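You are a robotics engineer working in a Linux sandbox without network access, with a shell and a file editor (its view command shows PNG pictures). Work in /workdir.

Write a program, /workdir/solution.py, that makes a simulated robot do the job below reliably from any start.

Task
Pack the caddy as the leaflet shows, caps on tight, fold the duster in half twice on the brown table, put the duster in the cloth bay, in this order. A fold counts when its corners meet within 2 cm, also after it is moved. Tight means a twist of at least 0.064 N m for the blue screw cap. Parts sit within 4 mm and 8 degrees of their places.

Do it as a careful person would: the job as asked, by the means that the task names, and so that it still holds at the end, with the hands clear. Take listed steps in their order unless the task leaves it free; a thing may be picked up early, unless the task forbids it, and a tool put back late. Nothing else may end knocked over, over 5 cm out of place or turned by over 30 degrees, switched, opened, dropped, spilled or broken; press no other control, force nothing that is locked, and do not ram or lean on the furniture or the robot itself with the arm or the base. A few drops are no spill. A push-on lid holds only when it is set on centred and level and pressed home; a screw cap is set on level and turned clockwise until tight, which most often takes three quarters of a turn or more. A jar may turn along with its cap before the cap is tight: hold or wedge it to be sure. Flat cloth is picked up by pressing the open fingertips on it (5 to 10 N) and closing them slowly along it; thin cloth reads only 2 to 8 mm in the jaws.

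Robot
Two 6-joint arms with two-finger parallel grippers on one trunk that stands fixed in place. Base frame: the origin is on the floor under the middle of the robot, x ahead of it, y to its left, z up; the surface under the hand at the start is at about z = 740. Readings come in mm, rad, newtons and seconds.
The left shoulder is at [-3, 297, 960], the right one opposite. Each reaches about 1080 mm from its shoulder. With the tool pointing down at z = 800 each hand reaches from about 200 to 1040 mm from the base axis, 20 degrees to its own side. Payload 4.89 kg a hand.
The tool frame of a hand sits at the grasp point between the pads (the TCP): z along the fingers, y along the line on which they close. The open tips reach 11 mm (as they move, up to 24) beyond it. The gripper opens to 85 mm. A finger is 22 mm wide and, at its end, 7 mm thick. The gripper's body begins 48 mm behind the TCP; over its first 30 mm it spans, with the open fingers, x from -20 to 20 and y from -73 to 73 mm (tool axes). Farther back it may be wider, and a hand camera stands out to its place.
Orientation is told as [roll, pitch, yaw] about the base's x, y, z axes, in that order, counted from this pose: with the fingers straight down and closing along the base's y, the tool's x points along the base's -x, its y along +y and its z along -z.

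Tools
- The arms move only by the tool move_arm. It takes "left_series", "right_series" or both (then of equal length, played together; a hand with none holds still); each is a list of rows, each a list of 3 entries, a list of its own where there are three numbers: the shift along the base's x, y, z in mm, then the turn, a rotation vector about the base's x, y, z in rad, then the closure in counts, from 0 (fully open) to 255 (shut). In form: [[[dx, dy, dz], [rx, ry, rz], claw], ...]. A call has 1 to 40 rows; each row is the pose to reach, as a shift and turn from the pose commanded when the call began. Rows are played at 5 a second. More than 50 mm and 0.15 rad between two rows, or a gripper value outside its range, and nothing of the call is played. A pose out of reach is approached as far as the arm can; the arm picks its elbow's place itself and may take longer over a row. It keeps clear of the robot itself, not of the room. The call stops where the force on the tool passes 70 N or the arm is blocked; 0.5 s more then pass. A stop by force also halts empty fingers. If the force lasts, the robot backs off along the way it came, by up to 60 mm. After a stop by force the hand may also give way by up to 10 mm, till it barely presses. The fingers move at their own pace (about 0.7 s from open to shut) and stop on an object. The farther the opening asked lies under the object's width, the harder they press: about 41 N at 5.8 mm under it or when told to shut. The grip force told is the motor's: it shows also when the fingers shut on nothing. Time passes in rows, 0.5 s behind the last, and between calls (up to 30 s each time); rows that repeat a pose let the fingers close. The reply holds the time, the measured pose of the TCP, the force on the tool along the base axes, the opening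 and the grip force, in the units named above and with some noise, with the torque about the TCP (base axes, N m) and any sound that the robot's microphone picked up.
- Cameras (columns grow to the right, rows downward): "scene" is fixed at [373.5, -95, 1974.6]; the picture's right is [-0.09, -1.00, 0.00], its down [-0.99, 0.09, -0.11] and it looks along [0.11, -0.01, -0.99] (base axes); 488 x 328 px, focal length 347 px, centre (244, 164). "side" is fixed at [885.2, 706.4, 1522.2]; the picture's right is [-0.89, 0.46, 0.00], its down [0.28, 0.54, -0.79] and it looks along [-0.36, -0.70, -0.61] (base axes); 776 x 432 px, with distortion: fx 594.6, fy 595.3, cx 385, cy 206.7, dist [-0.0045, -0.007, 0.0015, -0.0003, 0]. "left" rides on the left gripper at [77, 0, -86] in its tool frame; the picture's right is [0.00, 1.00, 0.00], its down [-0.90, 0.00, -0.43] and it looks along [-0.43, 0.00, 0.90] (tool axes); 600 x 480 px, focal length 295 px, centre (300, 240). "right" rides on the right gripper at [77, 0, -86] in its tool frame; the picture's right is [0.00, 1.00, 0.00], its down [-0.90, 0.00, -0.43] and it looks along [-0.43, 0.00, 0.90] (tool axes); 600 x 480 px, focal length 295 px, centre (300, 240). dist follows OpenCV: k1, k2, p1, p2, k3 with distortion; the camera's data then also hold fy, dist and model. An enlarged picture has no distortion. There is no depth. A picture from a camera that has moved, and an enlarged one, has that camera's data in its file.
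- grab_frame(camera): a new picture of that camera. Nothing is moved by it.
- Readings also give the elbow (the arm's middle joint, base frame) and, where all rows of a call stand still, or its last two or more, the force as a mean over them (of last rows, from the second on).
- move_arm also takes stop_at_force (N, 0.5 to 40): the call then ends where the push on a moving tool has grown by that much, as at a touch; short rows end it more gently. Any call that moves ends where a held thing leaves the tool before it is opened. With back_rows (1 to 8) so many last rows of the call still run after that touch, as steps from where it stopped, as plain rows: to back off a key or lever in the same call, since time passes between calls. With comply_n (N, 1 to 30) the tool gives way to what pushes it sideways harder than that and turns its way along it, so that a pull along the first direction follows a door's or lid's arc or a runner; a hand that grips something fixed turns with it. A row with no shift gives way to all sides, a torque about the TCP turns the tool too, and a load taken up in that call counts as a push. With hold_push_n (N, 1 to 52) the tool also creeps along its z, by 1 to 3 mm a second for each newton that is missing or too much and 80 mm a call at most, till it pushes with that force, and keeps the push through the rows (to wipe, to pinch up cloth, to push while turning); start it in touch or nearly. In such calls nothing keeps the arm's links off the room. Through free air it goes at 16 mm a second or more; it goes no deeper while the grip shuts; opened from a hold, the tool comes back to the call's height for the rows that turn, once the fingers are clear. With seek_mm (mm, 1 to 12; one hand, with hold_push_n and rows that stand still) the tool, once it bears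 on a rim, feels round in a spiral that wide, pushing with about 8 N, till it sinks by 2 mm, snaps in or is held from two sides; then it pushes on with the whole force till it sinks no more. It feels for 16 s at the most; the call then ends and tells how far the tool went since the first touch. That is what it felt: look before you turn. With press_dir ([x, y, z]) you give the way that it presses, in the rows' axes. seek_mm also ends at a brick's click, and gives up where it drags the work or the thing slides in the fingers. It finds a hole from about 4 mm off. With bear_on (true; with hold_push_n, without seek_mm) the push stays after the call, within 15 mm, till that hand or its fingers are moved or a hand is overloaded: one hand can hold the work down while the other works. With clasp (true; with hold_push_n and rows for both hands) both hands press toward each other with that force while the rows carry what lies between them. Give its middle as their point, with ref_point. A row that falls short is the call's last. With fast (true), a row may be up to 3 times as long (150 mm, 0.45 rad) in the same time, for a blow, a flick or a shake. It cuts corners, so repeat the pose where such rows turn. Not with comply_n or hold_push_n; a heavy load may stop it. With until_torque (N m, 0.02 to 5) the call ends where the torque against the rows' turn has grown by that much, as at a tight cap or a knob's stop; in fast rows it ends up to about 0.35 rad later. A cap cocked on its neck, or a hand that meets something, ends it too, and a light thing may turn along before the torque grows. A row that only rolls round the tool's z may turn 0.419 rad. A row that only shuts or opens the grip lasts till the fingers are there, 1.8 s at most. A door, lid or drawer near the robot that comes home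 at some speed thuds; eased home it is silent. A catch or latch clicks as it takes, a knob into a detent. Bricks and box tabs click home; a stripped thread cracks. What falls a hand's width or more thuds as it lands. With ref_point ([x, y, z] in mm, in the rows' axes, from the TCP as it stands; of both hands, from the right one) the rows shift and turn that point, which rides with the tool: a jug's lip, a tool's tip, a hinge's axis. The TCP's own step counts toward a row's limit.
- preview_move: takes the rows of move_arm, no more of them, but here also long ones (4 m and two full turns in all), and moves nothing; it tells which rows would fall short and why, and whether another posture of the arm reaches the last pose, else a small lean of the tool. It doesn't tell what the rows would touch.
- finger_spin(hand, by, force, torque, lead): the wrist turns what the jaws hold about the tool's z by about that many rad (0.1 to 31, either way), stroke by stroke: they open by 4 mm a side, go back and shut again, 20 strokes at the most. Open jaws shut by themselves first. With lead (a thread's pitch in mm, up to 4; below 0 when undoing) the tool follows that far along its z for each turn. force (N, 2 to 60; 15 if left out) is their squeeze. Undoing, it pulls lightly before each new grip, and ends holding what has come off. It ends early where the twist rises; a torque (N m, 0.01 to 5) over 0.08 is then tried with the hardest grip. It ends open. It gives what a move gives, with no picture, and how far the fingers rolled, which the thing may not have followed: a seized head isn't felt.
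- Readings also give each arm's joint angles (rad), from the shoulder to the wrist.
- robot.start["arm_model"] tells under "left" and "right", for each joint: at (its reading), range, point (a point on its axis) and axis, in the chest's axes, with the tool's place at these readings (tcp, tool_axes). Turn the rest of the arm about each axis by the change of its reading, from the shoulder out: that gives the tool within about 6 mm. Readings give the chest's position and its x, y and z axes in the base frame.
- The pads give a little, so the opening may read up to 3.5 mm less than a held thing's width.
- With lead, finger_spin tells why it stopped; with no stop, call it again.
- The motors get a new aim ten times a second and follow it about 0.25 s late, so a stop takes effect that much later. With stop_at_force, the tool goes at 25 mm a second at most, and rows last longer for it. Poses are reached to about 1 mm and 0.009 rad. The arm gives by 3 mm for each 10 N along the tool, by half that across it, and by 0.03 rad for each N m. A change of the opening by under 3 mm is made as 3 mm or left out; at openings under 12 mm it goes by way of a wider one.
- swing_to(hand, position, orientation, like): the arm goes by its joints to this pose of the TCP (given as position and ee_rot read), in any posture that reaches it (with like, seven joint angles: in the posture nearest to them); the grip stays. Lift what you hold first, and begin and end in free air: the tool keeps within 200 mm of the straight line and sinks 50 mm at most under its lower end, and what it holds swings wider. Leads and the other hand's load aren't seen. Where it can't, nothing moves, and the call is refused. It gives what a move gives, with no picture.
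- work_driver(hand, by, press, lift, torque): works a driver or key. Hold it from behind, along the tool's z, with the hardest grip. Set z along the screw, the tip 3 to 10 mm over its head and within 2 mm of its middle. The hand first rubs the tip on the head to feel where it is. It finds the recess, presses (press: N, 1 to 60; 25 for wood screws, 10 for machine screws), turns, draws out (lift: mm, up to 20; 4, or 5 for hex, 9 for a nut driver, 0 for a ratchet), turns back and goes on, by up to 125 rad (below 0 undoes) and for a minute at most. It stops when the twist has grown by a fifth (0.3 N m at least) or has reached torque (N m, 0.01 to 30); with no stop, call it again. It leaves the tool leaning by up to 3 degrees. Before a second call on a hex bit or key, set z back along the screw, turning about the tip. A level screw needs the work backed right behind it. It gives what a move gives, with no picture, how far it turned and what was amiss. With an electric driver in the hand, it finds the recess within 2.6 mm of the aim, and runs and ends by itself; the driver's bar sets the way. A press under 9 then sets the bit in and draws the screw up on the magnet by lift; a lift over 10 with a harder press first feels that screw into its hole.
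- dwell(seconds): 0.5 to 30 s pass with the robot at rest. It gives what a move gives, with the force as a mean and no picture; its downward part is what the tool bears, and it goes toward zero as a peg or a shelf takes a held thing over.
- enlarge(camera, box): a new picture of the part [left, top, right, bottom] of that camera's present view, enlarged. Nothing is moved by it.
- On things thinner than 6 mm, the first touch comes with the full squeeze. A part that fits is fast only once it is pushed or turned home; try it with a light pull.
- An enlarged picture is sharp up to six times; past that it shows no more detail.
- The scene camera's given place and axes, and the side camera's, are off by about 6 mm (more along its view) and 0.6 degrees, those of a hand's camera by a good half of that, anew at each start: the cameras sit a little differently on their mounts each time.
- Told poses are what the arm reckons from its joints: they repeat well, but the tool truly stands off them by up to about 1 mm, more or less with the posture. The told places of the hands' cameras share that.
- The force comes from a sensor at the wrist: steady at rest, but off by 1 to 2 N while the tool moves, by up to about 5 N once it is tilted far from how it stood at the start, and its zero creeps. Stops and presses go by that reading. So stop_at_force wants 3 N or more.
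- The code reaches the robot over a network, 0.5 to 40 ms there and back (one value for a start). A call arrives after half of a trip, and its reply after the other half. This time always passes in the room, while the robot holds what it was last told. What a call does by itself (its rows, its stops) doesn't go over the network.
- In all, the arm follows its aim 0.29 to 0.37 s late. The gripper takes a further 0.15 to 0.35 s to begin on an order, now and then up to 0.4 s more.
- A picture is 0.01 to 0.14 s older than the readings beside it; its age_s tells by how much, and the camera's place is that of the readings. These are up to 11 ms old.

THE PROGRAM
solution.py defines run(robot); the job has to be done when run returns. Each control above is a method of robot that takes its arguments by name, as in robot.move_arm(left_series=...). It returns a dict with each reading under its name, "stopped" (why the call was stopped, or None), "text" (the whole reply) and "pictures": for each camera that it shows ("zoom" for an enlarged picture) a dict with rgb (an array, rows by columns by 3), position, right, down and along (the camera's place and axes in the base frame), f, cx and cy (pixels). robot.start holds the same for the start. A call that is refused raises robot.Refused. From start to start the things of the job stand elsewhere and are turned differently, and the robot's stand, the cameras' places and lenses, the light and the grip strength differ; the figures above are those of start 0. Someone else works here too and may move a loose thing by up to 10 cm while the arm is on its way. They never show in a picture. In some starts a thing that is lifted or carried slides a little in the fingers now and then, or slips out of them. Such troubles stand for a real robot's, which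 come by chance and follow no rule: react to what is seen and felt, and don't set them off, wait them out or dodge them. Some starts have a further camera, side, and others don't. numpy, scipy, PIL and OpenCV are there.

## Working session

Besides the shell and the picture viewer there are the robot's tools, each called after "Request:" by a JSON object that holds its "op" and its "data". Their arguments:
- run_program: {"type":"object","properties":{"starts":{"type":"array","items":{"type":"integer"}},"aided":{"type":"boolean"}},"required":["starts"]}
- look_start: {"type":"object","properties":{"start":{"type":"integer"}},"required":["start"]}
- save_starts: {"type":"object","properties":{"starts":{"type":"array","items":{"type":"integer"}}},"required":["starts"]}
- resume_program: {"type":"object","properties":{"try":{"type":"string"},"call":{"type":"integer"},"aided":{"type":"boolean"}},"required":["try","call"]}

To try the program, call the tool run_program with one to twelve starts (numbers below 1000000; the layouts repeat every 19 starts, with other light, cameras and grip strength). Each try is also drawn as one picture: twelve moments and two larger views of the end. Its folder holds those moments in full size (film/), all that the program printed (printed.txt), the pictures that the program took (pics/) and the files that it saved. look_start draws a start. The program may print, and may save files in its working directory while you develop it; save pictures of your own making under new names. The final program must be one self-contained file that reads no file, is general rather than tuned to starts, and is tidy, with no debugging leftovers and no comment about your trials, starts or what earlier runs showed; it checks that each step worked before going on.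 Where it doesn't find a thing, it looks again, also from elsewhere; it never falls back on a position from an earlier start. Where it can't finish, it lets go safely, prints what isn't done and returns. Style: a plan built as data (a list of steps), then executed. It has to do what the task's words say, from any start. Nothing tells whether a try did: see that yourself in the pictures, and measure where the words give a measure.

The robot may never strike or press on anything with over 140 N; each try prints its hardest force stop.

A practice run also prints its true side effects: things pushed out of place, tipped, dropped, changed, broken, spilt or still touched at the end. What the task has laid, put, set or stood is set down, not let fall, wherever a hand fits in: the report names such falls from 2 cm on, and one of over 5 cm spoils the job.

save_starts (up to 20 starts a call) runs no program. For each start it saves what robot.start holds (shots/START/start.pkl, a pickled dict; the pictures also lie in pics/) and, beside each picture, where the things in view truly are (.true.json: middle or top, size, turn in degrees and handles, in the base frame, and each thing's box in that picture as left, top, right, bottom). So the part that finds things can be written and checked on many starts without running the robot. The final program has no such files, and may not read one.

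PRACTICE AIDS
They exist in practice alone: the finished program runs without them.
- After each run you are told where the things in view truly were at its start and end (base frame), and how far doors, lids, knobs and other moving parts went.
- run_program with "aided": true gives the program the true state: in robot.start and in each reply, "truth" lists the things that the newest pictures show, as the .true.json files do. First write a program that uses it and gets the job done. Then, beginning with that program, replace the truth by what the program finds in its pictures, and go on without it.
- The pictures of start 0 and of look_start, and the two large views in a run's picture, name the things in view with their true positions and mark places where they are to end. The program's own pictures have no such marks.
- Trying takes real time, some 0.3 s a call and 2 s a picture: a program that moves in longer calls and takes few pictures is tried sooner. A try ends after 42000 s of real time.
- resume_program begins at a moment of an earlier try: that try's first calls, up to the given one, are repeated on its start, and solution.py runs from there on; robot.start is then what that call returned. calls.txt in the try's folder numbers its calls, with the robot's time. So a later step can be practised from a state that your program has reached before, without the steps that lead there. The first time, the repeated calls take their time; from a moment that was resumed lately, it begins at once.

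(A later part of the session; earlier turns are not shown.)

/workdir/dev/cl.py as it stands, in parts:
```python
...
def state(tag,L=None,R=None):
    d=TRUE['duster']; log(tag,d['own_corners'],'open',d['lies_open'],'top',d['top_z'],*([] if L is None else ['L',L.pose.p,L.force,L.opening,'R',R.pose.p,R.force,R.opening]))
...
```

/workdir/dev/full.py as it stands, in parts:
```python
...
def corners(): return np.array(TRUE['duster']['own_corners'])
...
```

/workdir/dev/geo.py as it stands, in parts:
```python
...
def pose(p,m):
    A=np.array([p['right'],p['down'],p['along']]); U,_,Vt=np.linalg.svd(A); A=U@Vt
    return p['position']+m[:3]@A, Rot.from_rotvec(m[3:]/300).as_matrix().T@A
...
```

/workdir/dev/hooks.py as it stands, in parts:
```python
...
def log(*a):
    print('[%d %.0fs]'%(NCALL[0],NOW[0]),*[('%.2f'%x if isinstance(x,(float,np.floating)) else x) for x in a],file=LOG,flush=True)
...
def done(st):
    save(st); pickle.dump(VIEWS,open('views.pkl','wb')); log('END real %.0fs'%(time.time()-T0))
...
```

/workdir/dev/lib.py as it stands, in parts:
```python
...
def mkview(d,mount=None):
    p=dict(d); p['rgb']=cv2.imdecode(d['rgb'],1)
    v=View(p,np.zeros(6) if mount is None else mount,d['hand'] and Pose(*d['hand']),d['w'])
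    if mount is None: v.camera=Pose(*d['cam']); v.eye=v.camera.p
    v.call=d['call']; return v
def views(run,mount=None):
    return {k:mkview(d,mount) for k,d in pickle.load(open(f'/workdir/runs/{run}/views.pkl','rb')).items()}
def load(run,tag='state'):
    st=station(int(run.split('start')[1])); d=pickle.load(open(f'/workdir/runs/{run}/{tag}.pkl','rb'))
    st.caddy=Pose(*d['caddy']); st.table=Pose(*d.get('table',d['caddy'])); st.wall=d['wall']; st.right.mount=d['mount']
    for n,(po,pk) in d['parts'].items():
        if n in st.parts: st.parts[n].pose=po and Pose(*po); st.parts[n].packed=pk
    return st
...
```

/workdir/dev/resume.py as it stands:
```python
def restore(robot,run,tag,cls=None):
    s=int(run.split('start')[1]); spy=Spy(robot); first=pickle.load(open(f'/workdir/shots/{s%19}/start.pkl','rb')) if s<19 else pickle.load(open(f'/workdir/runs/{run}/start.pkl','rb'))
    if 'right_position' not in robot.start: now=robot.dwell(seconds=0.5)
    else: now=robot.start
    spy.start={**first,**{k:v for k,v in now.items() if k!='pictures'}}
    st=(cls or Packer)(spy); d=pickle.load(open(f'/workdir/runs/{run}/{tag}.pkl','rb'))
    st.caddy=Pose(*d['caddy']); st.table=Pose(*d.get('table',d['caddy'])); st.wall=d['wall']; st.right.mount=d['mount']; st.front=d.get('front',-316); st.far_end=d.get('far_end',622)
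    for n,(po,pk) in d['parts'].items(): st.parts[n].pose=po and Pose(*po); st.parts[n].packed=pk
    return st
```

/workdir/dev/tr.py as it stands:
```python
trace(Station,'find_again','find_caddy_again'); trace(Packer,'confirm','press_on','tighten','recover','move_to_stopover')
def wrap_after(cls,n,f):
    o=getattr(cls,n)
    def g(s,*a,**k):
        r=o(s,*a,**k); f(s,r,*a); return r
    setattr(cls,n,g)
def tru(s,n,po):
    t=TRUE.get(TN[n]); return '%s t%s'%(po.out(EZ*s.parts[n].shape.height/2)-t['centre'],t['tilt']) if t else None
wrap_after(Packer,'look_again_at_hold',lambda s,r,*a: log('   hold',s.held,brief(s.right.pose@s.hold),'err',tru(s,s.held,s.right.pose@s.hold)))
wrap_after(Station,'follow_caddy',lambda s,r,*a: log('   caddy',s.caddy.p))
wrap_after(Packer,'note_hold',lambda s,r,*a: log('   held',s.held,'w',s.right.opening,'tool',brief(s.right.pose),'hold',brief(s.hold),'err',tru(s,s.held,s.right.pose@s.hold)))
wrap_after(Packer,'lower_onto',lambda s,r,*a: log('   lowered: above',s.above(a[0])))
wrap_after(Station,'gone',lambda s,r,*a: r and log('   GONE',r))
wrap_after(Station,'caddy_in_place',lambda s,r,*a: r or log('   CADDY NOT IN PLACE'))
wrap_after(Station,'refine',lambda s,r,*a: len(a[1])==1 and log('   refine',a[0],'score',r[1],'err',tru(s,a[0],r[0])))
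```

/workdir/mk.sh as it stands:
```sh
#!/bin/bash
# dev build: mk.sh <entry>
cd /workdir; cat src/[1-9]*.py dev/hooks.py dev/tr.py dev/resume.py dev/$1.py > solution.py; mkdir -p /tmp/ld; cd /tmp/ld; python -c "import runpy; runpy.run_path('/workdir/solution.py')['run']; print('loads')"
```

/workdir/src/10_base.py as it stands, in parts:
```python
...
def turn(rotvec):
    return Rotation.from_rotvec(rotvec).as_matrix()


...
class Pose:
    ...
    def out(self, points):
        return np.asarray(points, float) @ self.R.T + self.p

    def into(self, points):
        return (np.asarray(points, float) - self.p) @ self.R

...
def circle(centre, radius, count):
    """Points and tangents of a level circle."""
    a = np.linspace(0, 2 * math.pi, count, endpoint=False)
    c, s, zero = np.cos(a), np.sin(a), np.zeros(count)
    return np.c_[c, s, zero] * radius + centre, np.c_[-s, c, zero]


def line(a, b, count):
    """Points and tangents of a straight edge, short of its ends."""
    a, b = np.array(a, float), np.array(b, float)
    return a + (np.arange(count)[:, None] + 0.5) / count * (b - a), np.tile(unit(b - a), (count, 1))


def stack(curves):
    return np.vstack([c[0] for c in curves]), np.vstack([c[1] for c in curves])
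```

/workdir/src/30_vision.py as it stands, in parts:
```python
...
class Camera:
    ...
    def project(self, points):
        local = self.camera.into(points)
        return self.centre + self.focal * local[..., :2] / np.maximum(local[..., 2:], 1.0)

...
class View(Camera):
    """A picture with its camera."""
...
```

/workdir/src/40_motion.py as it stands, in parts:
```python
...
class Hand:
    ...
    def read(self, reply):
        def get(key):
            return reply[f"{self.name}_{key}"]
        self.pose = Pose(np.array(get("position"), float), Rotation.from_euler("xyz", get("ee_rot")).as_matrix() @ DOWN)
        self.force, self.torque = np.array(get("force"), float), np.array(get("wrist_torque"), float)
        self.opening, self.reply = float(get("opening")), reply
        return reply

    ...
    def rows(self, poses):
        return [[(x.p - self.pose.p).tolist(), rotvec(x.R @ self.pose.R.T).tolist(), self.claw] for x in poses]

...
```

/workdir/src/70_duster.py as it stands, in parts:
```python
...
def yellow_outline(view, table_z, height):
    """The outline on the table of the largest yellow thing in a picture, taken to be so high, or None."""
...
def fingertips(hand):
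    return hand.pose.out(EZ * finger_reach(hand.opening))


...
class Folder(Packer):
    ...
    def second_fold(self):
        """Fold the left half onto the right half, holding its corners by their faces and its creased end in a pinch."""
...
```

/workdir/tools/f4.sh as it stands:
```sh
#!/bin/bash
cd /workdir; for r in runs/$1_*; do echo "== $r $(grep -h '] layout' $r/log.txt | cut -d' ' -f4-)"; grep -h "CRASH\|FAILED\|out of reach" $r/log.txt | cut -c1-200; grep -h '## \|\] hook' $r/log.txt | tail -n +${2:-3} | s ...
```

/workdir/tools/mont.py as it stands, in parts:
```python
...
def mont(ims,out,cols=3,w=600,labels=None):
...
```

```bash
cd /workdir; tools/f4.sh 042 3; echo; cat dev/v5.py; ls runs | tail -30
```

```text
== runs/042_start0 0 {}
seen 3d 328 c1 [-329,283,-2] rel [[1,-7,12],[-6,311,9],[0,321,2]] top 755 open 0.54 w 84.80
hook 601.50 [ 0.12 -0.63 -0.77] [-0.14 0.75 -0.64] 59.12 [-328. 586.07 -16. ]
seen 3d 316 c1 [-331,285,-3] rel [[0,-7,12],[4,305,30],[11,308,31]] top 768 open 0.53 w 84.80
seen 3d 18 c1 [-326,292,-2] rel [[-1,-8,0],[-7,-16,-2],[3,-15,4]] top 760 open 0.28 w 84.80
hook 268.54 [ 0.13 0.76 -0.64] [0.11 0.63 0.77] 49.61 [-328. 289.61 -16. ]
lifted 3d 26 c1 [-292,252,74] rel [[1,-9,7],[-5,-17,15],[14,-16,15]] top 829 open 0.23 w 2.40
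== runs/042_start1 1 {}
seen 3d 330 c1 [-329,281,0] rel [[2,-10,10],[-6,308,9],[1,320,0]] top 754 open 0.53 w 84.70
hook 600.05 [-0.1 -0.57 -0.82] [ 0.14 0.81 -0.57] 66.25 [-332. 586.85 -16. ]
seen 3d 325 c1 [-332,285,-1] rel [[-3,-7,9],[9,303,29],[15,317,20]] top 767 open 0.53 w 84.70
seen 3d 152 c1 [-329,291,0] rel [[-2,-8,3],[17,-30,2],[102,96,10]] top 775 open 0.27 w 84.70
hook 260.38 [ 0.11 0.63 -0.77] [0.13 0.75 0.64] 59.12 [-328. 275.81 -16. ]
lifted 3d 147 c1 [-316,228,2] rel [[18,15,72],[41,-4,82],[67,119,6]] top 823 open 0.25 w 1.90
== runs/042_start10 10 {}
seen 3d 331 c1 [-331,283,-1] rel [[2,-9,10],[-6,309,8],[3,322,2]] top 754 open 0.53 w 85.10
hook 603.46 [-0.08 -0.5 -0.86] [-0.04 0.87 -0.5 ] 76.29 [-329. 592.22 -16. ]
seen 3d 312 c1 [-334,287,-4] rel [[-1,-7,11],[2,301,30],[13,304,33]] top 769 open 0.52 w 85.10
seen 3d 102 c1 [-330,290,-1] rel [[-1,-8,2],[8,-39,0],[29,60,8]] top 768 open 0.28 w 85.10
hook 248.06 [-0.24 0.54 -0.81] [-0.04 0.82 0.56] 67.27 [-334. 261.26 -16. ]
lifted 3d 102 c1 [-330,290,-1] rel [[-1,-8,2],[8,-39,0],[29,60,8]] top 768 open 0.28 w 0.00
== runs/042_start11 11 {}
seen 3d 326 c1 [-326,279,1] rel [[-5,-4,11],[-2,314,10],[-1,322,0]] top 756 open 0.53 w 84.80
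hook 601.72 [ 0.26 -0.72 -0.64] [-0.22 0.6 -0.77] 49.61 [-327. 580.66 -16. ]
seen 3d 320 c1 [-327,280,1] rel [[-5,-5,9],[5,311,23],[6,314,24]] top 765 open 0.53 w 84.80
seen 3d 16 c1 [-324,284,1] rel [[-8,-3,1],[-5,-15,1],[1,-13,3]] top 764 open 0.27 w 84.80
hook 268.41 [ 0.26 0.72 -0.64] [0.22 0.6 0.77] 49.61 [-327. 289.48 -16. ]
lifted 3d 20 c1 [-290,245,76] rel [[-5,-5,6],[-1,-15,13],[7,-11,14]] top 830 open 0.23 w 2.90
== runs/042_start15 15 {}
seen 3d 325 c1 [-327,274,2] rel [[1,-2,11],[-3,315,11],[-6,323,-2]] top 756 open 0.51 w 84.80
hook 596.46 [ 0.26 -0.72 -0.64] [-0.22 0.6 -0.77] 49.61 [-327. 575.39 -16. ]
seen 3d 317 c1 [-329,277,1] rel [[1,-2,12],[3,309,26],[3,315,29]] top 769 open 0.52 w 84.80
seen 3d 9 c1 [-323,280,1] rel [[0,-4,2],[-1,-5,3],[-8,-4,2]] top 767 open 0.27 w 84.80
hook 273.61 [ 0.26 0.72 -0.64] [0.22 0.6 0.77] 49.61 [-327. 294.68 -16. ]
lifted 3d 15 c1 [-287,243,81] rel [[1,-4,4],[-1,-5,7],[-8,-6,11]] top 831 open 0.23 w 3.60
== runs/042_start16 16 {}
seen 3d 325 c1 [-327,278,1] rel [[-2,-5,9],[-9,313,11],[-7,320,-1]] top 755 open 0.53 w 85.10
hook 599.30 [-0.19 -0.56 -0.81] [-0.03 0.82 -0.56] 67.27 [-332. 586.1 -16. ]
seen 3d 312 c1 [-329,280,0] rel [[-3,-5,8],[-1,305,31],[4,306,31]] top 771 open 0.52 w 85.10
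seen 3d 14 c1 [-321,285,1] rel [[-3,-5,2],[3,-14,2],[3,-9,4]] top 764 open 0.27 w 84.40
hook 271.44 [-0.09 0.49 -0.87] [-0.15 0.85 0.5 ] 76.00 [-332. 282.68 -16. ]
lifted 3d 15 c1 [-321,286,1] rel [[-3,-6,2],[3,-15,2],[3,-9,4]] top 764 open 0.27 w 0.00
== runs/042_start17 17 {}
seen 3d 326 c1 [-326,280,1] rel [[-4,-3,11],[-4,316,9],[-1,323,1]] top 756 open 0.53 w 84.80
hook 601.86 [ 0.13 -0.75 -0.64] [-0.11 0.63 -0.77] 49.61 [-328. 580.79 -16. ]
seen 3d 321 c1 [-329,283,0] rel [[-6,-2,8],[11,311,27],[14,318,24]] top 767 open 0.53 w 84.80
seen 3d 84 c1 [-327,286,1] rel [[-8,-1,2],[36,62,14],[44,65,5]] top 787 open 0.25 w 85.30
hook 275.74 [ 0.13 0.75 -0.64] [0.11 0.63 0.77] 49.61 [-328. 296.81 -16. ]
lifted 3d 96 c1 [-285,247,81] rel [[-7,-2,5],[-1,72,-56],[-7,67,-61]] top 826 open 0.21 w 1.70
== runs/042_start2 2 {}
seen 3d 328 c1 [-328,278,-1] rel [[0,-7,10],[-10,312,7],[-5,321,-1]] top 755 open 0.54 w 85.00
hook 599.09 [-0.22 -0.5 -0.84] [-0.13 0.87 -0.48] 78.68 [-331. 587.85 -16. ]
seen 3d 308 c1 [-333,285,-5] rel [[-2,-7,8],[2,299,35],[8,300,34]] top 770 open 0.51 w 85.00
seen 3d 14 c1 [-327,289,-4] rel [[-1,-8,4],[-3,-9,5],[-6,4,9]] top 764 open 0.27 w 85.00
hook 277.99 [-0. 0.57 -0.82] [-0. 0.82 0.57] 66.25 [-328. 291.19 -16. ]
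lifted 3d 20 c1 [-292,256,78] rel [[3,-8,12],[2,-11,17],[-3,-5,10]] top 835 open 0.23 w 3.10
== runs/042_start5 5 {}
seen 3d 332 c1 [-325,279,0] rel [[0,-9,9],[-15,309,5],[-5,323,-2]] top 755 open 0.54 w 84.80
hook 600.73 [-0.05 -0.57 -0.82] [ 0.07 0.82 -0.57] 66.25 [-330. 587.53 -16. ]
seen 3d 316 c1 [-327,282,-1] rel [[-3,-8,8],[-6,304,25],[5,307,30]] top 770 open 0.54 w 84.80
seen 3d 24 c1 [-325,287,-1] rel [[-3,-8,2],[4,-24,1],[8,-20,3]] top 762 open 0.27 w 84.80
hook 262.79 [-0. 0.64 -0.77] [-0. 0.77 0.64] 59.12 [-330. 278.22 -16. ]
lifted 3d 93 c1 [-316,240,0] rel [[23,1,77],[33,-13,86],[40,-7,84]] top 827 open 0.26 w 2.00
== runs/042_start7 7 {}
seen 3d 317 c1 [-321,285,14] rel [[3,4,28],[-21,303,-11],[-9,317,-15]] top 781 open 0.53 w 85.20
hook 600.03 [-0.22 -0.5 -0.84] [-0.13 0.87 -0.48] 78.68 [-331. 588.79 -16. ]
seen 3d 301 c1 [-321,285,14] rel [[3,4,28],[-16,296,13],[-1,301,16]] top 781 open 0.52 w 85.20
seen 3d 43 c1 [-320,287,1] rel [[-1,-8,17],[-7,-14,29],[8,-8,41]] top 781 open 0.27 w 85.20
hook 265.99 [-0. 0.57 -0.82] [-0. 0.82 0.57] 66.25 [-328. 279.19 -16. ]
lifted 3d 50 c1 [-287,250,72] rel [[6,8,7],[-8,18,-14],[-15,37,-28]] top 818 open 0.23 w 2.40

# v5.py idx runs: contrast crop of the idx-th 'seen' view with true corners
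import sys,re; exec(open('/workdir/dev/lib.py').read())
ims=[];ks=[]
for run in sys.argv[3:]:
    run=run.split('/')[-1]; D=pickle.load(open(f'/workdir/runs/{run}/views.pkl','rb'))
    L=[int(m[1]) for l in open(f'/workdir/runs/{run}/log.txt') for m in [re.match(r'\[(\d+) .*## seen ',l)] if m]
    for j in map(int,sys.argv[1].split(',')):
        if j>=len(L): continue
        d=D[L[j]]; v=mkview(d); m=v.mask('yellow'); ys,xs=np.nonzero(m); cx,cy=int(np.median(xs)),int(np.median(ys))
        x0,y0=max(cx-120,0),max(cy-120,0)
        im=cv2.resize(v.rgb[y0:y0+240,x0:x0+240],None,fx=2,fy=2,interpolation=cv2.INTER_CUBIC)
        g=cv2.createCLAHE(2,(3,3)).apply(im[...,1]); im=np.dstack([g]*3)
        if d['corners']:
          for i,c in enumerate(v.project(np.array(d['corners']))):
            p=((c-(x0,y0))*2).astype(int); cv2.circle(im,tuple(int(a) for a in p),4,[(255,0,0),(0,255,0),(0,0,255),(255,0,255)][i],-1)
        ims.append(im); ks.append(run)
mont(ims,'/workdir/view/b.png',int(sys.argv[2]),1440//int(sys.argv[2]),ks)
037_start4
037_start9
038_start0
038_start1
038_start10
038_start12
038_start2
038_start3
038_start4
038_start9
039_start0
039_start1
039_start10
039_start12
039_start2
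039_start3
039_start4
039_start9
040_start1
041_start1
042_start0
042_start1
042_start10
042_start11
042_start15
042_start16
042_start17
042_start2
042_start5
042_start7
```

```bash
cd /workdir; tools/f4.sh 039 3
```

```text
== runs/039_start0 0 {}
seen 3d 329 c1 [-326,279,0] rel [[2,-7,11],[-5,312,10],[-1,322,1]] top 755 open 0.52 w 84.50
hook 599.57 [ 0.06 -0.79 -0.6 ] [-0.47 0.51 -0.72] 58.35 [-328. 578.5 -16. ]
P hook tip (2,293,5) c0 (7,318,19) c3 (0,310,19) c1 (-4,15,-4) c2 (0,2,5) w 2.40 84.50
seen 3d 317 c1 [-331,294,-4] rel [[4,-13,9],[1,295,23],[9,304,23]] top 759 open 0.50 w 84.50
P shift [-0.12 10.41 0. ] width 329.03 a [ 0.01 -1. 0. ]
P preview 0 every row is in reach
P preview 25 every row is in reach
P down tip (0,44,10) c0 (6,44,41) c3 (-3,44,31) c1 (-2,15,-6) c2 (0,0,1) w 2.40 7.60
P opened tip (0,44,12) c0 (12,18,41) c3 (0,27,37) c1 (-3,15,-5) c2 (0,1,1) w 39.60 17.60
P swept tip (-1,-7,31) c0 (2,2,0) c3 (-4,0,-11) c1 (-2,15,-7) c2 (2,1,-5) w 39.60 17.60
seen 3d 15 c1 [-329,294,-7] rel [[5,-13,2],[-2,-15,-3],[5,-12,7]] top 766 open 0.27 w 84.50
hook 277.96 [ 0.13 0.76 -0.64] [0.11 0.63 0.77] 54.83 [-328. 299.03 -16. ]
lifted 3d 18 c1 [-302,254,67] rel [[7,-11,8],[1,-2,2],[3,-12,13]] top 820 open 0.24 w 3.60
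== runs/039_start1 0 {'height': (22, 18), 'short': (12, 12)}
seen 3d 327 c1 [-330,276,0] rel [[1,-7,10],[-8,311,6],[-4,320,-4]] top 755 open 0.53 w 84.70
hook 594.44 [-0.04 -0.83 -0.56] [-0.58 0.47 -0.66] 63.31 [-332. 573.37 -16. ]
P hook tip (5,292,1) c0 (5,313,17) c3 (-1,306,18) c1 (0,16,-21) c2 (-5,8,-14) w 2.20 84.70
seen 3d 308 c1 [-330,293,-20] rel [[-6,-9,7],[-9,289,39],[-2,297,38]] top 758 open 0.47 w 84.70
P shift [-0.41 17.39 0. ] width 327.75 a [ 0. -1. 0.]
P preview 0 every row is in reach
P preview 25 every row is in reach
P down tip (0,63,21) c0 (-2,64,49) c3 (-12,63,40) c1 (2,21,-22) c2 (-2,13,-18) w 2.20 1.90
P opened tip (0,63,22) c0 (-3,47,51) c3 (-9,45,43) c1 (1,21,-21) c2 (-3,13,-16) w 39.60 18.10
P swept tip (0,11,42) c0 (-10,15,-37) c3 (1,5,-34) c1 (5,21,-24) c2 (1,12,-21) w 39.60 18.10
seen 3d 22 c1 [-325,298,-23] rel [[-3,-9,3],[-4,-16,-10],[-16,-7,-13]] top 770 open 0.24 w 85.10
hook 282.33 [ 0.02 0.77 -0.63] [0.24 0.61 0.75] 55.67 [-331. 303.4 -16. ]
lifted 3d 81 c1 [-324,235,-5] rel [[24,30,68],[16,35,54],[-18,21,76]] top 815 open 0.23 w 3.30
== runs/039_start10 0 {'lean': (0, 15), 'height': (20, 18), 'rise': 10, 'short': (12, 12)}
[64 187s]     move_arm {} ->  ['left hand out of reach, approached as far as the arm can: row 6 (row 6: the arm would meet the other arm; short by 5.0 mm and 0.0 rad)'] [ 413.9 -171.1  778.6] F [0.1 0
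seen 3d 328 c1 [-331,282,-1] rel [[-1,-6,12],[-4,313,10],[2,322,1]] top 755 open 0.53 w 84.70
hook 603.34 [-0.14 -0.57 -0.81] [-0.1 0.82 -0.56] 74.35 [-330. 590.14 -16. ]
P hook tip (2,300,4) c0 (6,314,24) c3 (-2,311,20) c1 (-4,10,-7) c2 (-7,4,4) w 2.90 84.70
seen 3d 312 c1 [-336,292,-7] rel [[-3,-6,11],[2,301,27],[11,305,31]] top 764 open 0.53 w 84.70
P shift [-0.03 9.23 0. ] width 329.91 a [ 0.01 -1. 0. ]
P preview 0 every row is in reach
P preview 25 rm; short by 10.0 mm and 0.017 rad; no clear posture reaches the last pose from here; it does with the tool tu
P down tip (4,41,17) c0 (5,41,42) c3 (-2,41,34) c1 (1,13,-3) c2 (0,8,1) w 2.40 2.90
P opened tip (4,41,18) c0 (11,23,42) c3 (6,22,42) c1 (1,13,-3) c2 (0,8,1) w 40.50 18.00
P swept tip (4,13,23) c0 (4,-6,2) c3 (0,-4,-2) c1 (2,13,-4) c2 (0,8,-2) w 40.50 18.00
seen 3d 21 c1 [-330,296,-4] rel [[-2,-6,3],[-1,-19,2],[3,-20,6]] top 762 open 0.28 w 84.50
hook 273.42 [-0.21 0.54 -0.81] [0.32 0.82 0.47] 85.00 [-328. 284.66 -16. ]
lifted 3d 92 c1 [-324,253,-1] rel [[2,-8,2],[27,-10,68],[30,-20,85]] top 824 open 0.27 w 2.40
== runs/039_start12 0 {'rel': (28, 18), 'rise': 35}
seen 3d 325 c1 [-327,278,1] rel [[-4,-2,10],[-3,316,10],[-2,323,0]] top 755 open 0.54 w 84.80
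hook 600.65 [ 0.26 -0.72 -0.64] [-0.22 0.6 -0.77] 54.83 [-327. 579.58 -16. ]
P hook tip (0,296,4) c0 (2,320,22) c3 (-1,315,20) c1 (-3,4,0) c2 (-7,1,10) w 2.90 84.80
seen 3d 318 c1 [-330,283,0] rel [[-4,-3,10],[2,311,20],[6,315,22]] top 762 open 0.52 w 84.80
P shift [0. 3.73 0. ] width 325.73 a [-0. -1. 0.]
P preview 0 every row is in reach
P preview 25 short by 16.0 mm and 0.035 rad; no clear posture reaches the last pose from here; it does with the tool turned
P down tip (0,36,13) c0 (7,37,42) c3 (2,36,37) c1 (3,12,-1) c2 (-1,6,5) w 2.60 2.60
P opened tip (0,36,12) c0 (2,27,42) c3 (5,25,39) c1 (0,11,-1) c2 (-4,6,2) w 27.50 18.20
P swept tip (0,-15,47) c0 (-9,1,-5) c3 (-4,-4,-4) c1 (0,10,-4) c2 (-4,5,-5) w 27.50 18.20
seen 3d 16 c1 [-327,289,-4] rel [[-4,-5,-1],[-5,-15,0],[-9,-9,-1]] top 762 open 0.27 w 85.10
hook 273.88 [ 0.26 0.72 -0.64] [0.22 0.6 0.77] 54.83 [-327. 294.95 -16. ]
lifted 3d 19 c1 [-299,248,68] rel [[-4,-5,5],[-4,-10,9],[-11,-9,13]] top 821 open 0.24 w 3.50
== runs/039_start2 0 {'lean': (0, 15)}
seen 3d 330 c1 [-329,280,-1] rel [[1,-9,9],[-11,310,5],[-3,321,-1]] top 754 open 0.54 w 84.30
hook 599.88 [-0.29 -0.5 -0.81] [-0.17 0.87 -0.47] 85.00 [-332. 588.64 -16. ]
P hook tip (3,303,1) c0 (5,311,18) c3 (-5,308,15) c1 (-3,15,-11) c2 (-5,5,-2) w 2.40 84.30
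seen 3d 308 c1 [-333,295,-11] rel [[-2,-10,9],[-8,293,26],[2,297,29]] top 759 open 0.51 w 84.30
P shift [-0.33 14.5 0. ] width 329.43 a [ 0.03 -1. 0. ]
P preview 0 every row is in reach
P preview 25 16.0 mm and 0.017 rad; no clear posture reaches the last pose from here; it does with the tool turned by [0.0
P down tip (7,43,13) c0 (3,43,32) c3 (-5,43,23) c1 (0,21,-6) c2 (0,10,0) w 2.40 2.40
P opened tip (6,42,14) c0 (2,32,14) c3 (-5,24,27) c1 (0,22,-5) c2 (0,10,1) w 40.20 18.50
P swept tip (6,-8,35) c0 (-3,19,1) c3 (-9,9,-11) c1 (0,21,-6) c2 (1,10,-2) w 40.20 18.50
seen 3d 17 c1 [-329,302,-6] rel [[1,-11,4],[-10,-13,-5],[-4,-3,7]] top 765 open 0.28 w 84.70
hook 286.88 [-0.03 0.69 -0.72] [0.47 0.65 0.6 ] 69.53 [-327. 302.31 -16. ]
lifted 3d 24 c1 [-301,264,63] rel [[3,-10,10],[-10,-8,20],[-2,-6,12]] top 823 open 0.24 w 3.10
== runs/039_start3 0 {'pre': 20, 'rise': 10}
seen 3d 324 c1 [-325,279,1] rel [[-8,-1,9],[-4,317,11],[-3,323,0]] top 757 open 0.53 w 84.70
hook 600.91 [ 0.26 -0.72 -0.64] [-0.22 0.6 -0.77] 54.83 [-327. 579.84 -16. ]
P hook tip (-1,294,4) c0 (1,320,22) c3 (-2,315,22) c1 (-3,3,-1) c2 (-12,2,6) w 3.30 84.70
seen 3d 318 c1 [-328,283,-1] rel [[-9,-1,7],[1,312,23],[5,316,23]] top 762 open 0.52 w 84.70
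P shift [0.01 3.62 0. ] width 323.19 a [-0.01 -1. 0. ]
P preview 0 every row is in reach
P preview 25 every row is in reach
P down tip (-3,38,13) c0 (4,39,44) c3 (0,37,39) c1 (4,8,1) c2 (-4,5,5) w 2.20 2.20
P opened tip (-3,38,16) c0 (9,18,41) c3 (7,18,41) c1 (4,8,1) c2 (-3,5,4) w 39.60 18.50
P swept tip (-4,-12,42) c0 (-1,-2,4) c3 (-1,-8,1) c1 (4,8,0) c2 (-3,5,1) w 39.60 18.50
seen 3d 17 c1 [-320,287,0] rel [[-8,-2,1],[-7,-16,1],[-7,-10,4]] top 761 open 0.27 w 84.70
hook 270.40 [ 0.26 0.72 -0.64] [0.22 0.6 0.77] 54.83 [-327. 291.47 -16. ]
lifted 3d 22 c1 [-290,247,64] rel [[-9,-4,6],[-7,-15,14],[-8,-10,12]] top 818 open 0.24 w 3.70
== runs/039_start4 0 {'rel': (56, 18), 'rise': 10}
seen 3d 326 c1 [-325,280,0] rel [[-11,-2,6],[-5,317,11],[-1,324,1]] top 757 open 0.54 w 85.00
hook 604.64 [ 0.26 -0.72 -0.64] [-0.22 0.6 -0.77] 54.83 [-327. 583.57 -16. ]
P hook tip (-2,298,4) c0 (2,320,20) c3 (-5,315,19) c1 (-3,5,-3) c2 (-14,3,0) w 2.50 85.00
seen 3d 317 c1 [-328,286,-3] rel [[-11,-2,3],[-1,310,22],[7,314,23]] top 760 open 0.53 w 85.00
P shift [0.02 5.53 0. ] width 325.66 a [-0.01 -1. 0. ]
P preview 0 every row is in reach
P preview 25 every row is in reach
P down tip (-5,41,11) c0 (5,42,37) c3 (-4,41,33) c1 (1,13,0) c2 (-8,10,1) w 2.50 2.50
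P opened tip (-5,41,16) c0 (4,15,24) c3 (-7,14,22) c1 (3,12,1) c2 (-6,8,2) w 56.20 18.40
P swept tip (-5,-10,26) c0 (-8,10,2) c3 (-8,8,0) c1 (3,12,0) c2 (-6,8,-1) w 56.20 18.40
seen 3d 12 c1 [-321,292,0] rel [[-10,-3,-1],[-12,-3,0],[-12,-1,2]] top 760 open 0.28 w 85.00
hook 288.10 [ 0.26 0.72 -0.64] [0.22 0.6 0.77] 54.83 [-327. 309.17 -16. ]
lifted 3d 16 c1 [-290,254,72] rel [[-10,-3,5],[-13,-3,7],[-14,-1,8]] top 820 open 0.24 w 3.60
== runs/039_start9 0 {'height': (30, 18), 'short': (16, 12), 'rise': 0}
seen 3d 328 c1 [-330,280,0] rel [[3,-7,11],[-1,311,12],[1,321,2]] top 756 open 0.53 w 84.70
hook 600.51 [ 0.26 -0.72 -0.64] [-0.22 0.6 -0.77] 54.83 [-327. 579.44 -16. ]
P hook tip (5,293,4) c0 (7,316,22) c3 (1,310,19) c1 (-1,4,-1) c2 (-1,-2,9) w 3.00 84.70
seen 3d 321 c1 [-332,284,-1] rel [[1,-7,10],[2,307,20],[8,314,23]] top 762 open 0.52 w 84.70
P shift [-0.01 3.57 0. ] width 328.00 a [ 0. -1. 0.]
P preview 0 every row is in reach
P preview 25 every row is in reach
P down tip (4,39,27) c0 (12,39,57) c3 (4,39,50) c1 (6,6,1) c2 (6,0,5) w 2.20 2.20
P opened tip (4,39,28) c0 (17,16,57) c3 (2,21,47) c1 (6,6,1) c2 (6,-1,5) w 39.60 18.50
P swept tip (3,-11,28) c0 (0,-18,-1) c3 (-6,-10,-6) c1 (3,6,-1) c2 (3,-1,-1) w 39.60 18.50
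seen 3d 26 c1 [-327,287,-1] rel [[1,-8,0],[-9,-18,-5],[-1,-26,1]] top 763 open 0.28 w 84.70
hook 259.84 [ 0.26 0.72 -0.64] [0.22 0.6 0.77] 54.83 [-327. 280.91 -16. ]
lifted 3d 80 c1 [-314,224,1] rel [[17,14,63],[7,5,74],[16,-3,78]] top 819 open 0.26 w 3.00
```

```bash
cd /workdir; cat dev/lib.py; cat > dev/o1.py <<'EOF'
# o1.py idxs runs: outlines in the table frame, with true corners -> view/b.png
import sys,re; exec(open('/workdir/dev/lib.py').read())
ims=[];ks=[]
for run in sys.argv[3:]:
    run=run.split('/')[-1]; D=pickle.load(open(f'/workdir/runs/{run}/views.pkl','rb')); S=pickle.load(open(f'/workdir/runs/{run}/state.pkl','rb')); T=Pose(*S['table'])
    L=[int(m[1]) for l in open(f'/workdir/runs/{run}/log.txt') for m in [re.match(r'\[(\d+) .*## seen ',l)] if m]
    idx=list(map(int,sys.argv[1].split(',')))
    if idx[-1]>=len(L): continue
    uu,vv=np.meshgrid(np.arange(-110,-370,-.6),np.arange(490,230,-.6),indexing='ij')
    d=D[L[idx[-1]]]; v=mkview(d); P=T.out(np.stack([uu,vv,0*uu+8],-1)); px=v.project(P.reshape(-1,3)).reshape(*uu.shape,2).astype(np.float32)-.5
    im=cv2.remap(v.rgb,px[...,0],px[...,1],cv2.INTER_CUBIC); g=cv2.createCLAHE(2,(3,3)).apply(im[...,1]); im=np.dstack([g]*3)
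    def pix(p): q=T.into(p); return np.stack([(490-q[...,1])/.6,(-110-q[...,0])/.6],-1).astype(np.int32)
    for j in idx[:-1]:
        o=yellow_outline(mkview(D[L[j]]),T.p[2],4); cv2.polylines(im,[pix(o)],True,(255,200,0),1)
    cv2.line(im,(0,int(205/.6)),(500,int(205/.6)),(0,255,255),1)
    if d['corners']:
        for i,c in enumerate(pix(np.array(d['corners']))): cv2.circle(im,tuple(int(a) for a in c),3,[(255,0,0),(0,255,0),(0,0,255),(255,0,255)][i],-1)
    ims.append(im); ks.append(run)
mont(ims,'/workdir/view/b.png',int(sys.argv[2]),1440//int(sys.argv[2]),ks)
EOF
python dev/o1.py 3,4 4 runs/042_start{0,2,5,11,15,16,17,10}
```

```text
import sys,pickle,time,glob; sys.path.insert(0,'/workdir/tools'); from truth import truth; from mont import mont
exec(''.join(open(f).read() for f in sorted(glob.glob('/workdir/src/[1-8]*.py'))))
np.set_printoptions(precision=2,suppress=True,linewidth=170)
TN={'dropper bottle':'dropper bottle','spray can':'red spray can','dust blower':'dust blower','polish jar':'polish jar','swab tube':'swab tube','blue cap':'blue screw cap','red cap':'red snap cap','green cap':'green push cap','blue brush':'soft dusting brush','black brush':'stiff flux brush'}
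class Obj: pass
def station(s):
    r=Obj(); r.start=pickle.load(open(f'/workdir/shots/{s%19}/start.pkl','rb')); return Station(r)
def mkview(d,mount=None):
    p=dict(d); p['rgb']=cv2.imdecode(d['rgb'],1)
    v=View(p,np.zeros(6) if mount is None else mount,d['hand'] and Pose(*d['hand']),d['w'])
    if mount is None: v.camera=Pose(*d['cam']); v.eye=v.camera.p
    v.call=d['call']; return v
def views(run,mount=None):
    return {k:mkview(d,mount) for k,d in pickle.load(open(f'/workdir/runs/{run}/views.pkl','rb')).items()}
def load(run,tag='state'):
    st=station(int(run.split('start')[1])); d=pickle.load(open(f'/workdir/runs/{run}/{tag}.pkl','rb'))
    st.caddy=Pose(*d['caddy']); st.table=Pose(*d.get('table',d['caddy'])); st.wall=d['wall']; st.right.mount=d['mount']
    for n,(po,pk) in d['parts'].items():
        if n in st.parts: st.parts[n].pose=po and Pose(*po); st.parts[n].packed=pk
    return st
def draw(v,items,scale=1.0):
    im=cv2.resize(v.rgb,None,fx=scale,fy=scale,interpolation=cv2.INTER_CUBIC); im=(255*(im/255.)**.75).astype(np.uint8)
    for sh,po in items:
        for u in v.project(visible_contour(v,sh,po,())[0])*scale: cv2.circle(im,(int(u[0]),int(u[1])),1,(0,255,255),-1)
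    return im
def load2(run,tag='state'):
    s=int(run.split('start')[1]); r=Obj(); r.start=pickle.load(open(f'/workdir/runs/{run}/start.pkl','rb')); st=Folder(r)
    d=pickle.load(open(f'/workdir/runs/{run}/{tag}.pkl','rb'))
    st.caddy=Pose(*d['caddy']); st.table=Pose(*d['table']); st.wall=d['wall']; st.front=d['front']; st.far_end=d['far_end']; st.right.mount=d['mount']
    for n,(po,pk) in d['parts'].items(): st.parts[n].pose=po and Pose(*po); st.parts[n].packed=pk
    return st
def state_at(run,n): return [f for f in sorted(glob.glob(f'/workdir/runs/{run}/state_*.pkl')) if int(f[-7:-4])<=n][-1].split('/')[-1][:-4]
```

View /workdir/view/b.png

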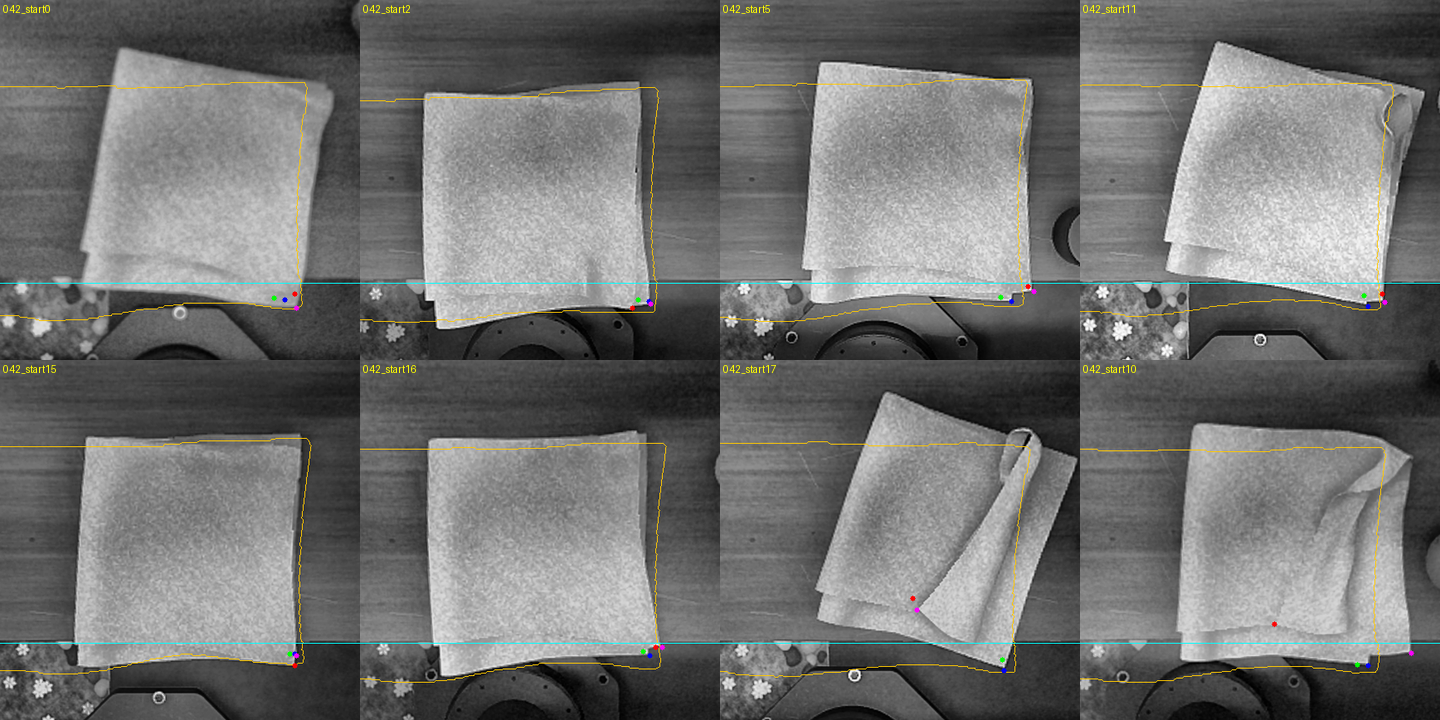

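```bash
cd /workdir; cat dev/h5.py; grep -n "## \|\] hook" runs/042_start11/log.txt | cut -c1-60; ls runs/042_start11 runs/042_start11/pics | head -40; tail -32 runs/042_start11/calls.txt | cut -c1-110; cat tools/mont.py
```

```text
exec(open('/workdir/dev/full.py').read().split('def run(')[0])
def run(robot):
    RUN='039_start1'; n=sorted(glob.glob(f'/workdir/runs/{RUN}/duster_*.pkl'))[0][-7:-4]
    st=restore(robot,RUN,'state_'+n,Folder); st.__dict__.update(pickle.load(open(f'/workdir/runs/{RUN}/duster_{n}.pkl','rb')))
    hand=st.left
    def pk(tag):
        st.right.look(); c=st.table.into(corners()); f=lambda p:'(%d,%d,%d)'%tuple(p)
        print(tag,'pad',f(st.table.into(hand.pose.out((0,hand.opening/2,finger_reach(hand.opening))))),'c0',f(c[0]),'c3',f(c[3]),'c1',f(c[1]),'mid',f(st.table.into(TRUE['duster']['centre'])),'w',hand.opening)
    for top,push,inw in ((16,12,8),(16,12,0),(10,8,0),(6,6,0)):
        sheet=st.find_duster(SIDE/2,SIDE,4); HOOK.update(push=push,top=top)
        outline = st.table.into(sheet.outline)
        hem = hand.inward * (hand.inward * outline[outline[:, 0] < st.front + 5, 1]).min()
        R, opening, tips = st.hook_poses(hand, hem)
        poses = [on_pad(tip, R, opening) for tip in tips]; print(top,push,inw); pk('start')
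        st.travel(poses[0], opening, hand, rest=0)
        hand.go(poses[1].raised(HOOK["depth"] + 8), step=20)
        hand.go(*poses[1:3], step=8)
        hand.go(poses[3], step=6, rest=1); pk('up')
        if inw: tips[-1]+=st.table.R[:,0]*inw; hand.go(on_pad(tips[-1],R,opening),step=5,rest=1); pk('in')
        openings = np.r_[np.linspace(opening, 0, 9)[1:], 0, 0]
        hand.play([hand.rows([on_pad(tips[-1], R, max(w, 4))])[0][:2] + [hand.counts(w)] for w in openings]); pk('shut')
        hand.play([hand.rows([on_pad(tips[-1], R, max(w, 4))])[0][:2] + [hand.counts(w)] for w in openings[::-1]]); hand.claw=hand.counts(opening)
        hand.go(poses[3],poses[2],poses[1],poses[0],step=10); hand.go(hand.pose.shifted(np.array([0,80,60.])))
    done(st)
3:[20 61s] ## seen 3d 460 c1 [-233, 230, 1] rel [[320, 1, 0]
6:[30 101s] ## seen 3d 462 c1 [-331, 278, -1] rel [[320, -8,
9:[42 149s] ## seen 3d 326 c1 [-326, 279, 1] rel [[-5, -4, 1
10:[42 149s] hook 601.72 [ 0.26 -0.72 -0.64] [-0.22  0.6  -0
12:[50 167s] ## seen 3d 320 c1 [-327, 280, 1] rel [[-5, -5, 
15:[64 218s] ## seen 3d 16 c1 [-324, 284, 1] rel [[-8, -3, 1
16:[64 218s] hook 268.41 [ 0.26  0.72 -0.64] [0.22 0.6  0.77
18:[72 235s] ## lifted 3d 20 c1 [-290, 245, 76] rel [[-5, -5
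runs/042_start11:
calls.txt
duster_040.pkl
duster_061.pkl
film
film.png
fit_003_c.jpg
fit_006_c.jpg
fit_008_c.jpg
fit_010_c.jpg
fit_012_c.jpg
fit_014_c.jpg
log.txt
pics
printed.txt
solution.py
start.pkl
state.pkl
state_040.pkl
state_061.pkl
views.pkl

runs/042_start11/pics:
000_left.json
000_left.png
000_right.json
000_right.png
000_scene.json
000_scene.png
000_side.json
000_side.png
004_zoom.json
004_zoom.png
008_zoom.json
008_zoom.png
011_zoom.json
011_zoom.png
014_zoom.json
014_zoom.png
017_zoom.json
41 149.0 s move_arm
42 149.0 s grab_frame
43 154.1 s move_arm
44 155.6 s move_arm
45 157.5 s move_arm
46 160.1 s move_arm
47 162.4 s move_arm
48 165.1 s move_arm
49 166.7 s move_arm
50 166.7 s grab_frame
51 175.1 s move_arm
52 178.2 s move_arm
53 180.3 s move_arm
54 182.2 s move_arm
55 185.5 s move_arm
56 190.8 s move_arm
57 194.3 s move_arm
58 197.2 s move_arm
59 198.8 s move_arm
60 200.4 s move_arm
61 205.9 s move_arm
62 214.8 s move_arm
63 217.9 s move_arm
64 217.9 s grab_frame
65 222.7 s move_arm
66 224.2 s move_arm
67 226.3 s move_arm
68 228.8 s move_arm
69 231.1 s move_arm
70 233.8 s move_arm
71 235.3 s move_arm
72 235.3 s grab_frame
import sys
from PIL import Image, ImageDraw
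def mont(ims,out,cols=3,w=600,labels=None):
    ims=[Image.open(i) if isinstance(i,str) else (i if isinstance(i,Image.Image) else Image.fromarray(i)) for i in ims]
    h=max(int(round(i.height*w/i.width)) for i in ims); rows=(len(ims)+cols-1)//cols
    W=Image.new('RGB',(w*min(cols,len(ims)),h*rows))
    for k,i in enumerate(ims):
        j=i.convert('RGB').resize((w,int(round(i.height*w/i.width))),Image.LANCZOS)
        if labels: ImageDraw.Draw(j).text((3,3),str(labels[k]),fill=(255,255,0))
        W.paste(j,((k%cols)*w,(k//cols)*h))
    W.save(out)
if __name__=='__main__':
    fs=sys.argv[4:]
    mont(fs,sys.argv[1],int(sys.argv[2]),int(sys.argv[3]),[f.split('/')[-1][:-4] for f in fs])
```

```bash
cd /workdir; cat > dev/h6.py <<'EOF'
exec(open('/workdir/dev/full.py').read().split('def run(')[0])
def shot(st,tag):
    cam='side' if 'side' in st.robot.start['pictures'] else 'scene'
    v=View(st.robot.start['pictures'][cam]); px=v.project(st.table.out([(u,w,z) for u in(-350,-120) for w in (240,620) for z in(0,60)]))
    box=[int(x) for x in (*np.maximum(px.min(0),0),*np.minimum(px.max(0),v.rgb.shape[1::-1]))]
    im=st.robot.enlarge(camera=cam,box=box)['pictures']['zoom']['rgb']; cv2.imwrite('shot_%03d.jpg'%NCALL[0],im[...,::-1]); D=TRUE['duster']
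    print(NCALL[0],tag,st.table.into(corners()).round().astype(int).tolist(),st.table.into(D['centre']).round(),'tipR',st.table.into(fingertips(st.right)).round(),st.right.opening,st.right.force)
def run(robot):
    RUN='042_start11'; n=sorted(glob.glob(f'/workdir/runs/{RUN}/duster_*.pkl'))[0][-7:-4]
    st=restore(robot,RUN,'state_'+n,Folder); st.__dict__.update(pickle.load(open(f'/workdir/runs/{RUN}/duster_{n}.pkl','rb')))
    o=play_together
    def g(hands,series,**k):
        if len(series[0])==23:
            poses=[[Pose(h.pose.p+r[0],turn(r[1])@h.pose.R) for r in s] for h,s in zip(hands,series)]
            for a,b in((0,6),(6,12),(12,18),(18,23)):
                r=o(hands,[h.rows(p[a:b]) for h,p in zip(hands,poses)]); shot(st,'arc')
            return r
        r=o(hands,series,**k); shot(st,str(k)); return r
    globals()['play_together']=g
    st.second_fold()
    done(st)
EOF
./mk.sh h6
```

```text
loads
```

Request:
{"op": "resume_program", "data": {"try": "042_start11", "call": 40, "aided": true}}

```text
start 11: the program ran to its end; ended at 209 s after 34 calls; force stops 0; side effects: none; picture: runs/043_start11/film.png
truly, at the start (base frame, mm): dropper bottle middle [607.0, -140.0, 786.0], turned -97.0 degrees; red spray can middle [601.0, -273.0, 793.0], turned -72.0 degrees; dust blower middle [600.0, -360.0, 796.0], turned -121.0 degrees; polish jar middle [591.0, -500.0, 764.0], turned -82.0 degrees; swab tube middle [503.0, -554.0, 778.0], turned 36.0 degrees; soft dusting brush middle [483.0, -430.0, 759.0], turned 7.0 degrees; stiff flux brush middle [518.0, -426.0, 759.0], turned 7.0 degrees; blue screw cap middle [482.0, -205.0, 750.0], turned -178.0 degrees; red snap cap middle [519.0, -278.0, 755.0], turned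 -76.0 degrees; green push cap middle [706.0, -575.0, 748.0], turned 83.0 degrees; duster middle [686.0, 29.0, 741.0], its own corners [[517.0, 193.0, 741.0], [527.0, -129.0, 741.0], [847.0, -128.0, 741.0], [838.0, 195.0, 741.0]], 100% lying open; brown table top [794.0, -170.0, 740.0], turned -90.0 degrees; cloth bay top [759.0, -283.0, 746.0], turned -90.0 degrees; brush rest middle [499.0, -413.0, 749.0], turned -83.0 degrees; label middle [702.0, 375.0, 815.0], turned -90.0 degrees; wire reel middle [554.0, 395.0, 750.0], turned -90.0 degrees
truly, at the end (base frame, mm): dropper bottle middle [578.0, -145.0, 785.0], turned -50.0 degrees; red spray can middle [601.0, -273.0, 793.0], turned -72.0 degrees; dust blower middle [600.0, -360.0, 796.0], turned -121.0 degrees; polish jar middle [591.0, -500.0, 764.0], turned -82.0 degrees; swab tube middle [503.0, -554.0, 778.0], turned 36.0 degrees; soft dusting brush middle [483.0, -430.0, 759.0], turned 7.0 degrees; stiff flux brush middle [518.0, -426.0, 759.0], turned 7.0 degrees; blue screw cap middle [482.0, -205.0, 750.0], turned -178.0 degrees; red snap cap middle [519.0, -278.0, 755.0], turned -76.0 degrees; green push cap middle [706.0, -575.0, 748.0], turned 83.0 degrees; duster middle [518.0, -20.0, 746.0], its own corners [[456.0, -15.0, 754.0], [436.0, -71.0, 741.0], [429.0, -74.0, 743.0], [437.0, -105.0, 740.0]], 27% lying open; brown table top [794.0, -170.0, 740.0], turned -90.0 degrees; cloth bay top [759.0, -283.0, 746.0], turned -90.0 degrees; mailer right front ear middle [517.0, 589.0, 741.0], turned to -0.0 degrees (shut 90.0, open 0.0); brush rest middle [499.0, -413.0, 749.0], turned -83.0 degrees; wire reel middle [554.0, 395.0, 750.0], turned -90.0 degrees
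truly, parts that move: mailer right inner wall turns from 90 (shut) to 0 (open) degrees: 0 at the start, 0 to 0 on the way, 0 at the end; mailer front wall turns from 90 (shut) to 0 (open) degrees: 0 at the start, 0 to 0 on the way, 0 at the end; mailer right front ear turns from 90 (shut) to 0 (open) degrees: -0 at the start, -0 to -0 on the way, -0 at the end
14 {} [[-320, 594, 26], [-328, 280, 1], [-333, 276, 10], [-319, 591, 25]] [-252.  434.    3.] tipR [-198.  578.    9.] 45.6 [ 0.5 -0.8 -0.1]
16 {'hold_push_n': 7.0, 'press_dir': [0, 0, -1]} [[-320, 594, 26], [-328, 280, 1], [-333, 276, 10], [-319, 591, 25]] [-252.  434.    3.] tipR [-198.  579.    4.] 46.0 [-1.1 -1.8  6.6]
18 {'hold_push_n': 7.0, 'press_dir': [0, 0, -1]} [[-320, 594, 26], [-320, 284, 1], [-324, 280, 13], [-319, 591, 25]] [-249.  435.    4.] tipR [-198.  555.    6.] 5.2 [-2.7  0.6 10. ]
20 arc [[-319, 549, 105], [-320, 284, 1], [-325, 280, 12], [-318, 546, 103]] [-248.  427.   23.] tipR [-198.  515.   78.] 3.1 [-0.2  0.4 -0.3]
22 arc [[-317, 450, 137], [-322, 288, 1], [-327, 285, 12], [-316, 447, 134]] [-244.  396.   36.] tipR [-196.  430.  111.] 3.1 [-2.4  1.2  0. ]
24 arc [[-315, 355, 107], [-323, 289, 1], [-328, 286, 10], [-316, 354, 103]] [-244.  362.   25.] tipR [-195.  349.   82.] 3.1 [-5.1  0.1 -1.1]
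26 arc [[-316, 322, 41], [-321, 287, 1], [-328, 283, 3], [-316, 321, 37]] [-244.  352.    7.] tipR [-195.  321.   18.] 3.1 [-8.4  0.2 -0.4]
28 {} [[-315, 348, 25], [-322, 288, 1], [-329, 284, 4], [-315, 340, 23]] [-244.  352.    7.] tipR [-196.  320.   17.] 18.4 [0.9 0.3 0.6]
30 {} [[-303, 342, 20], [-324, 288, 1], [-331, 285, 3], [-323, 254, 0]] [-242.  339.    6.] tipR [-192.  272.   19.] 18.0 [ 0.4 -0.2 -0.2]
32 {} [[-304, 344, 14], [-324, 288, 1], [-331, 285, 3], [-323, 254, 0]] [-242.  339.    6.] tipR [-192.  272.  109.] 18.4 [ 1.1 -0.5 -1.1]
```

```bash
cd /workdir; python tools/mont.py view/b.png 3 480 runs/043_start11/shot_*.jpg; ls runs/043_start11/shot_*
```

```text
runs/043_start11/shot_014.jpg
runs/043_start11/shot_016.jpg
runs/043_start11/shot_018.jpg
runs/043_start11/shot_020.jpg
runs/043_start11/shot_022.jpg
runs/043_start11/shot_024.jpg
runs/043_start11/shot_026.jpg
runs/043_start11/shot_028.jpg
runs/043_start11/shot_030.jpg
runs/043_start11/shot_032.jpg
```

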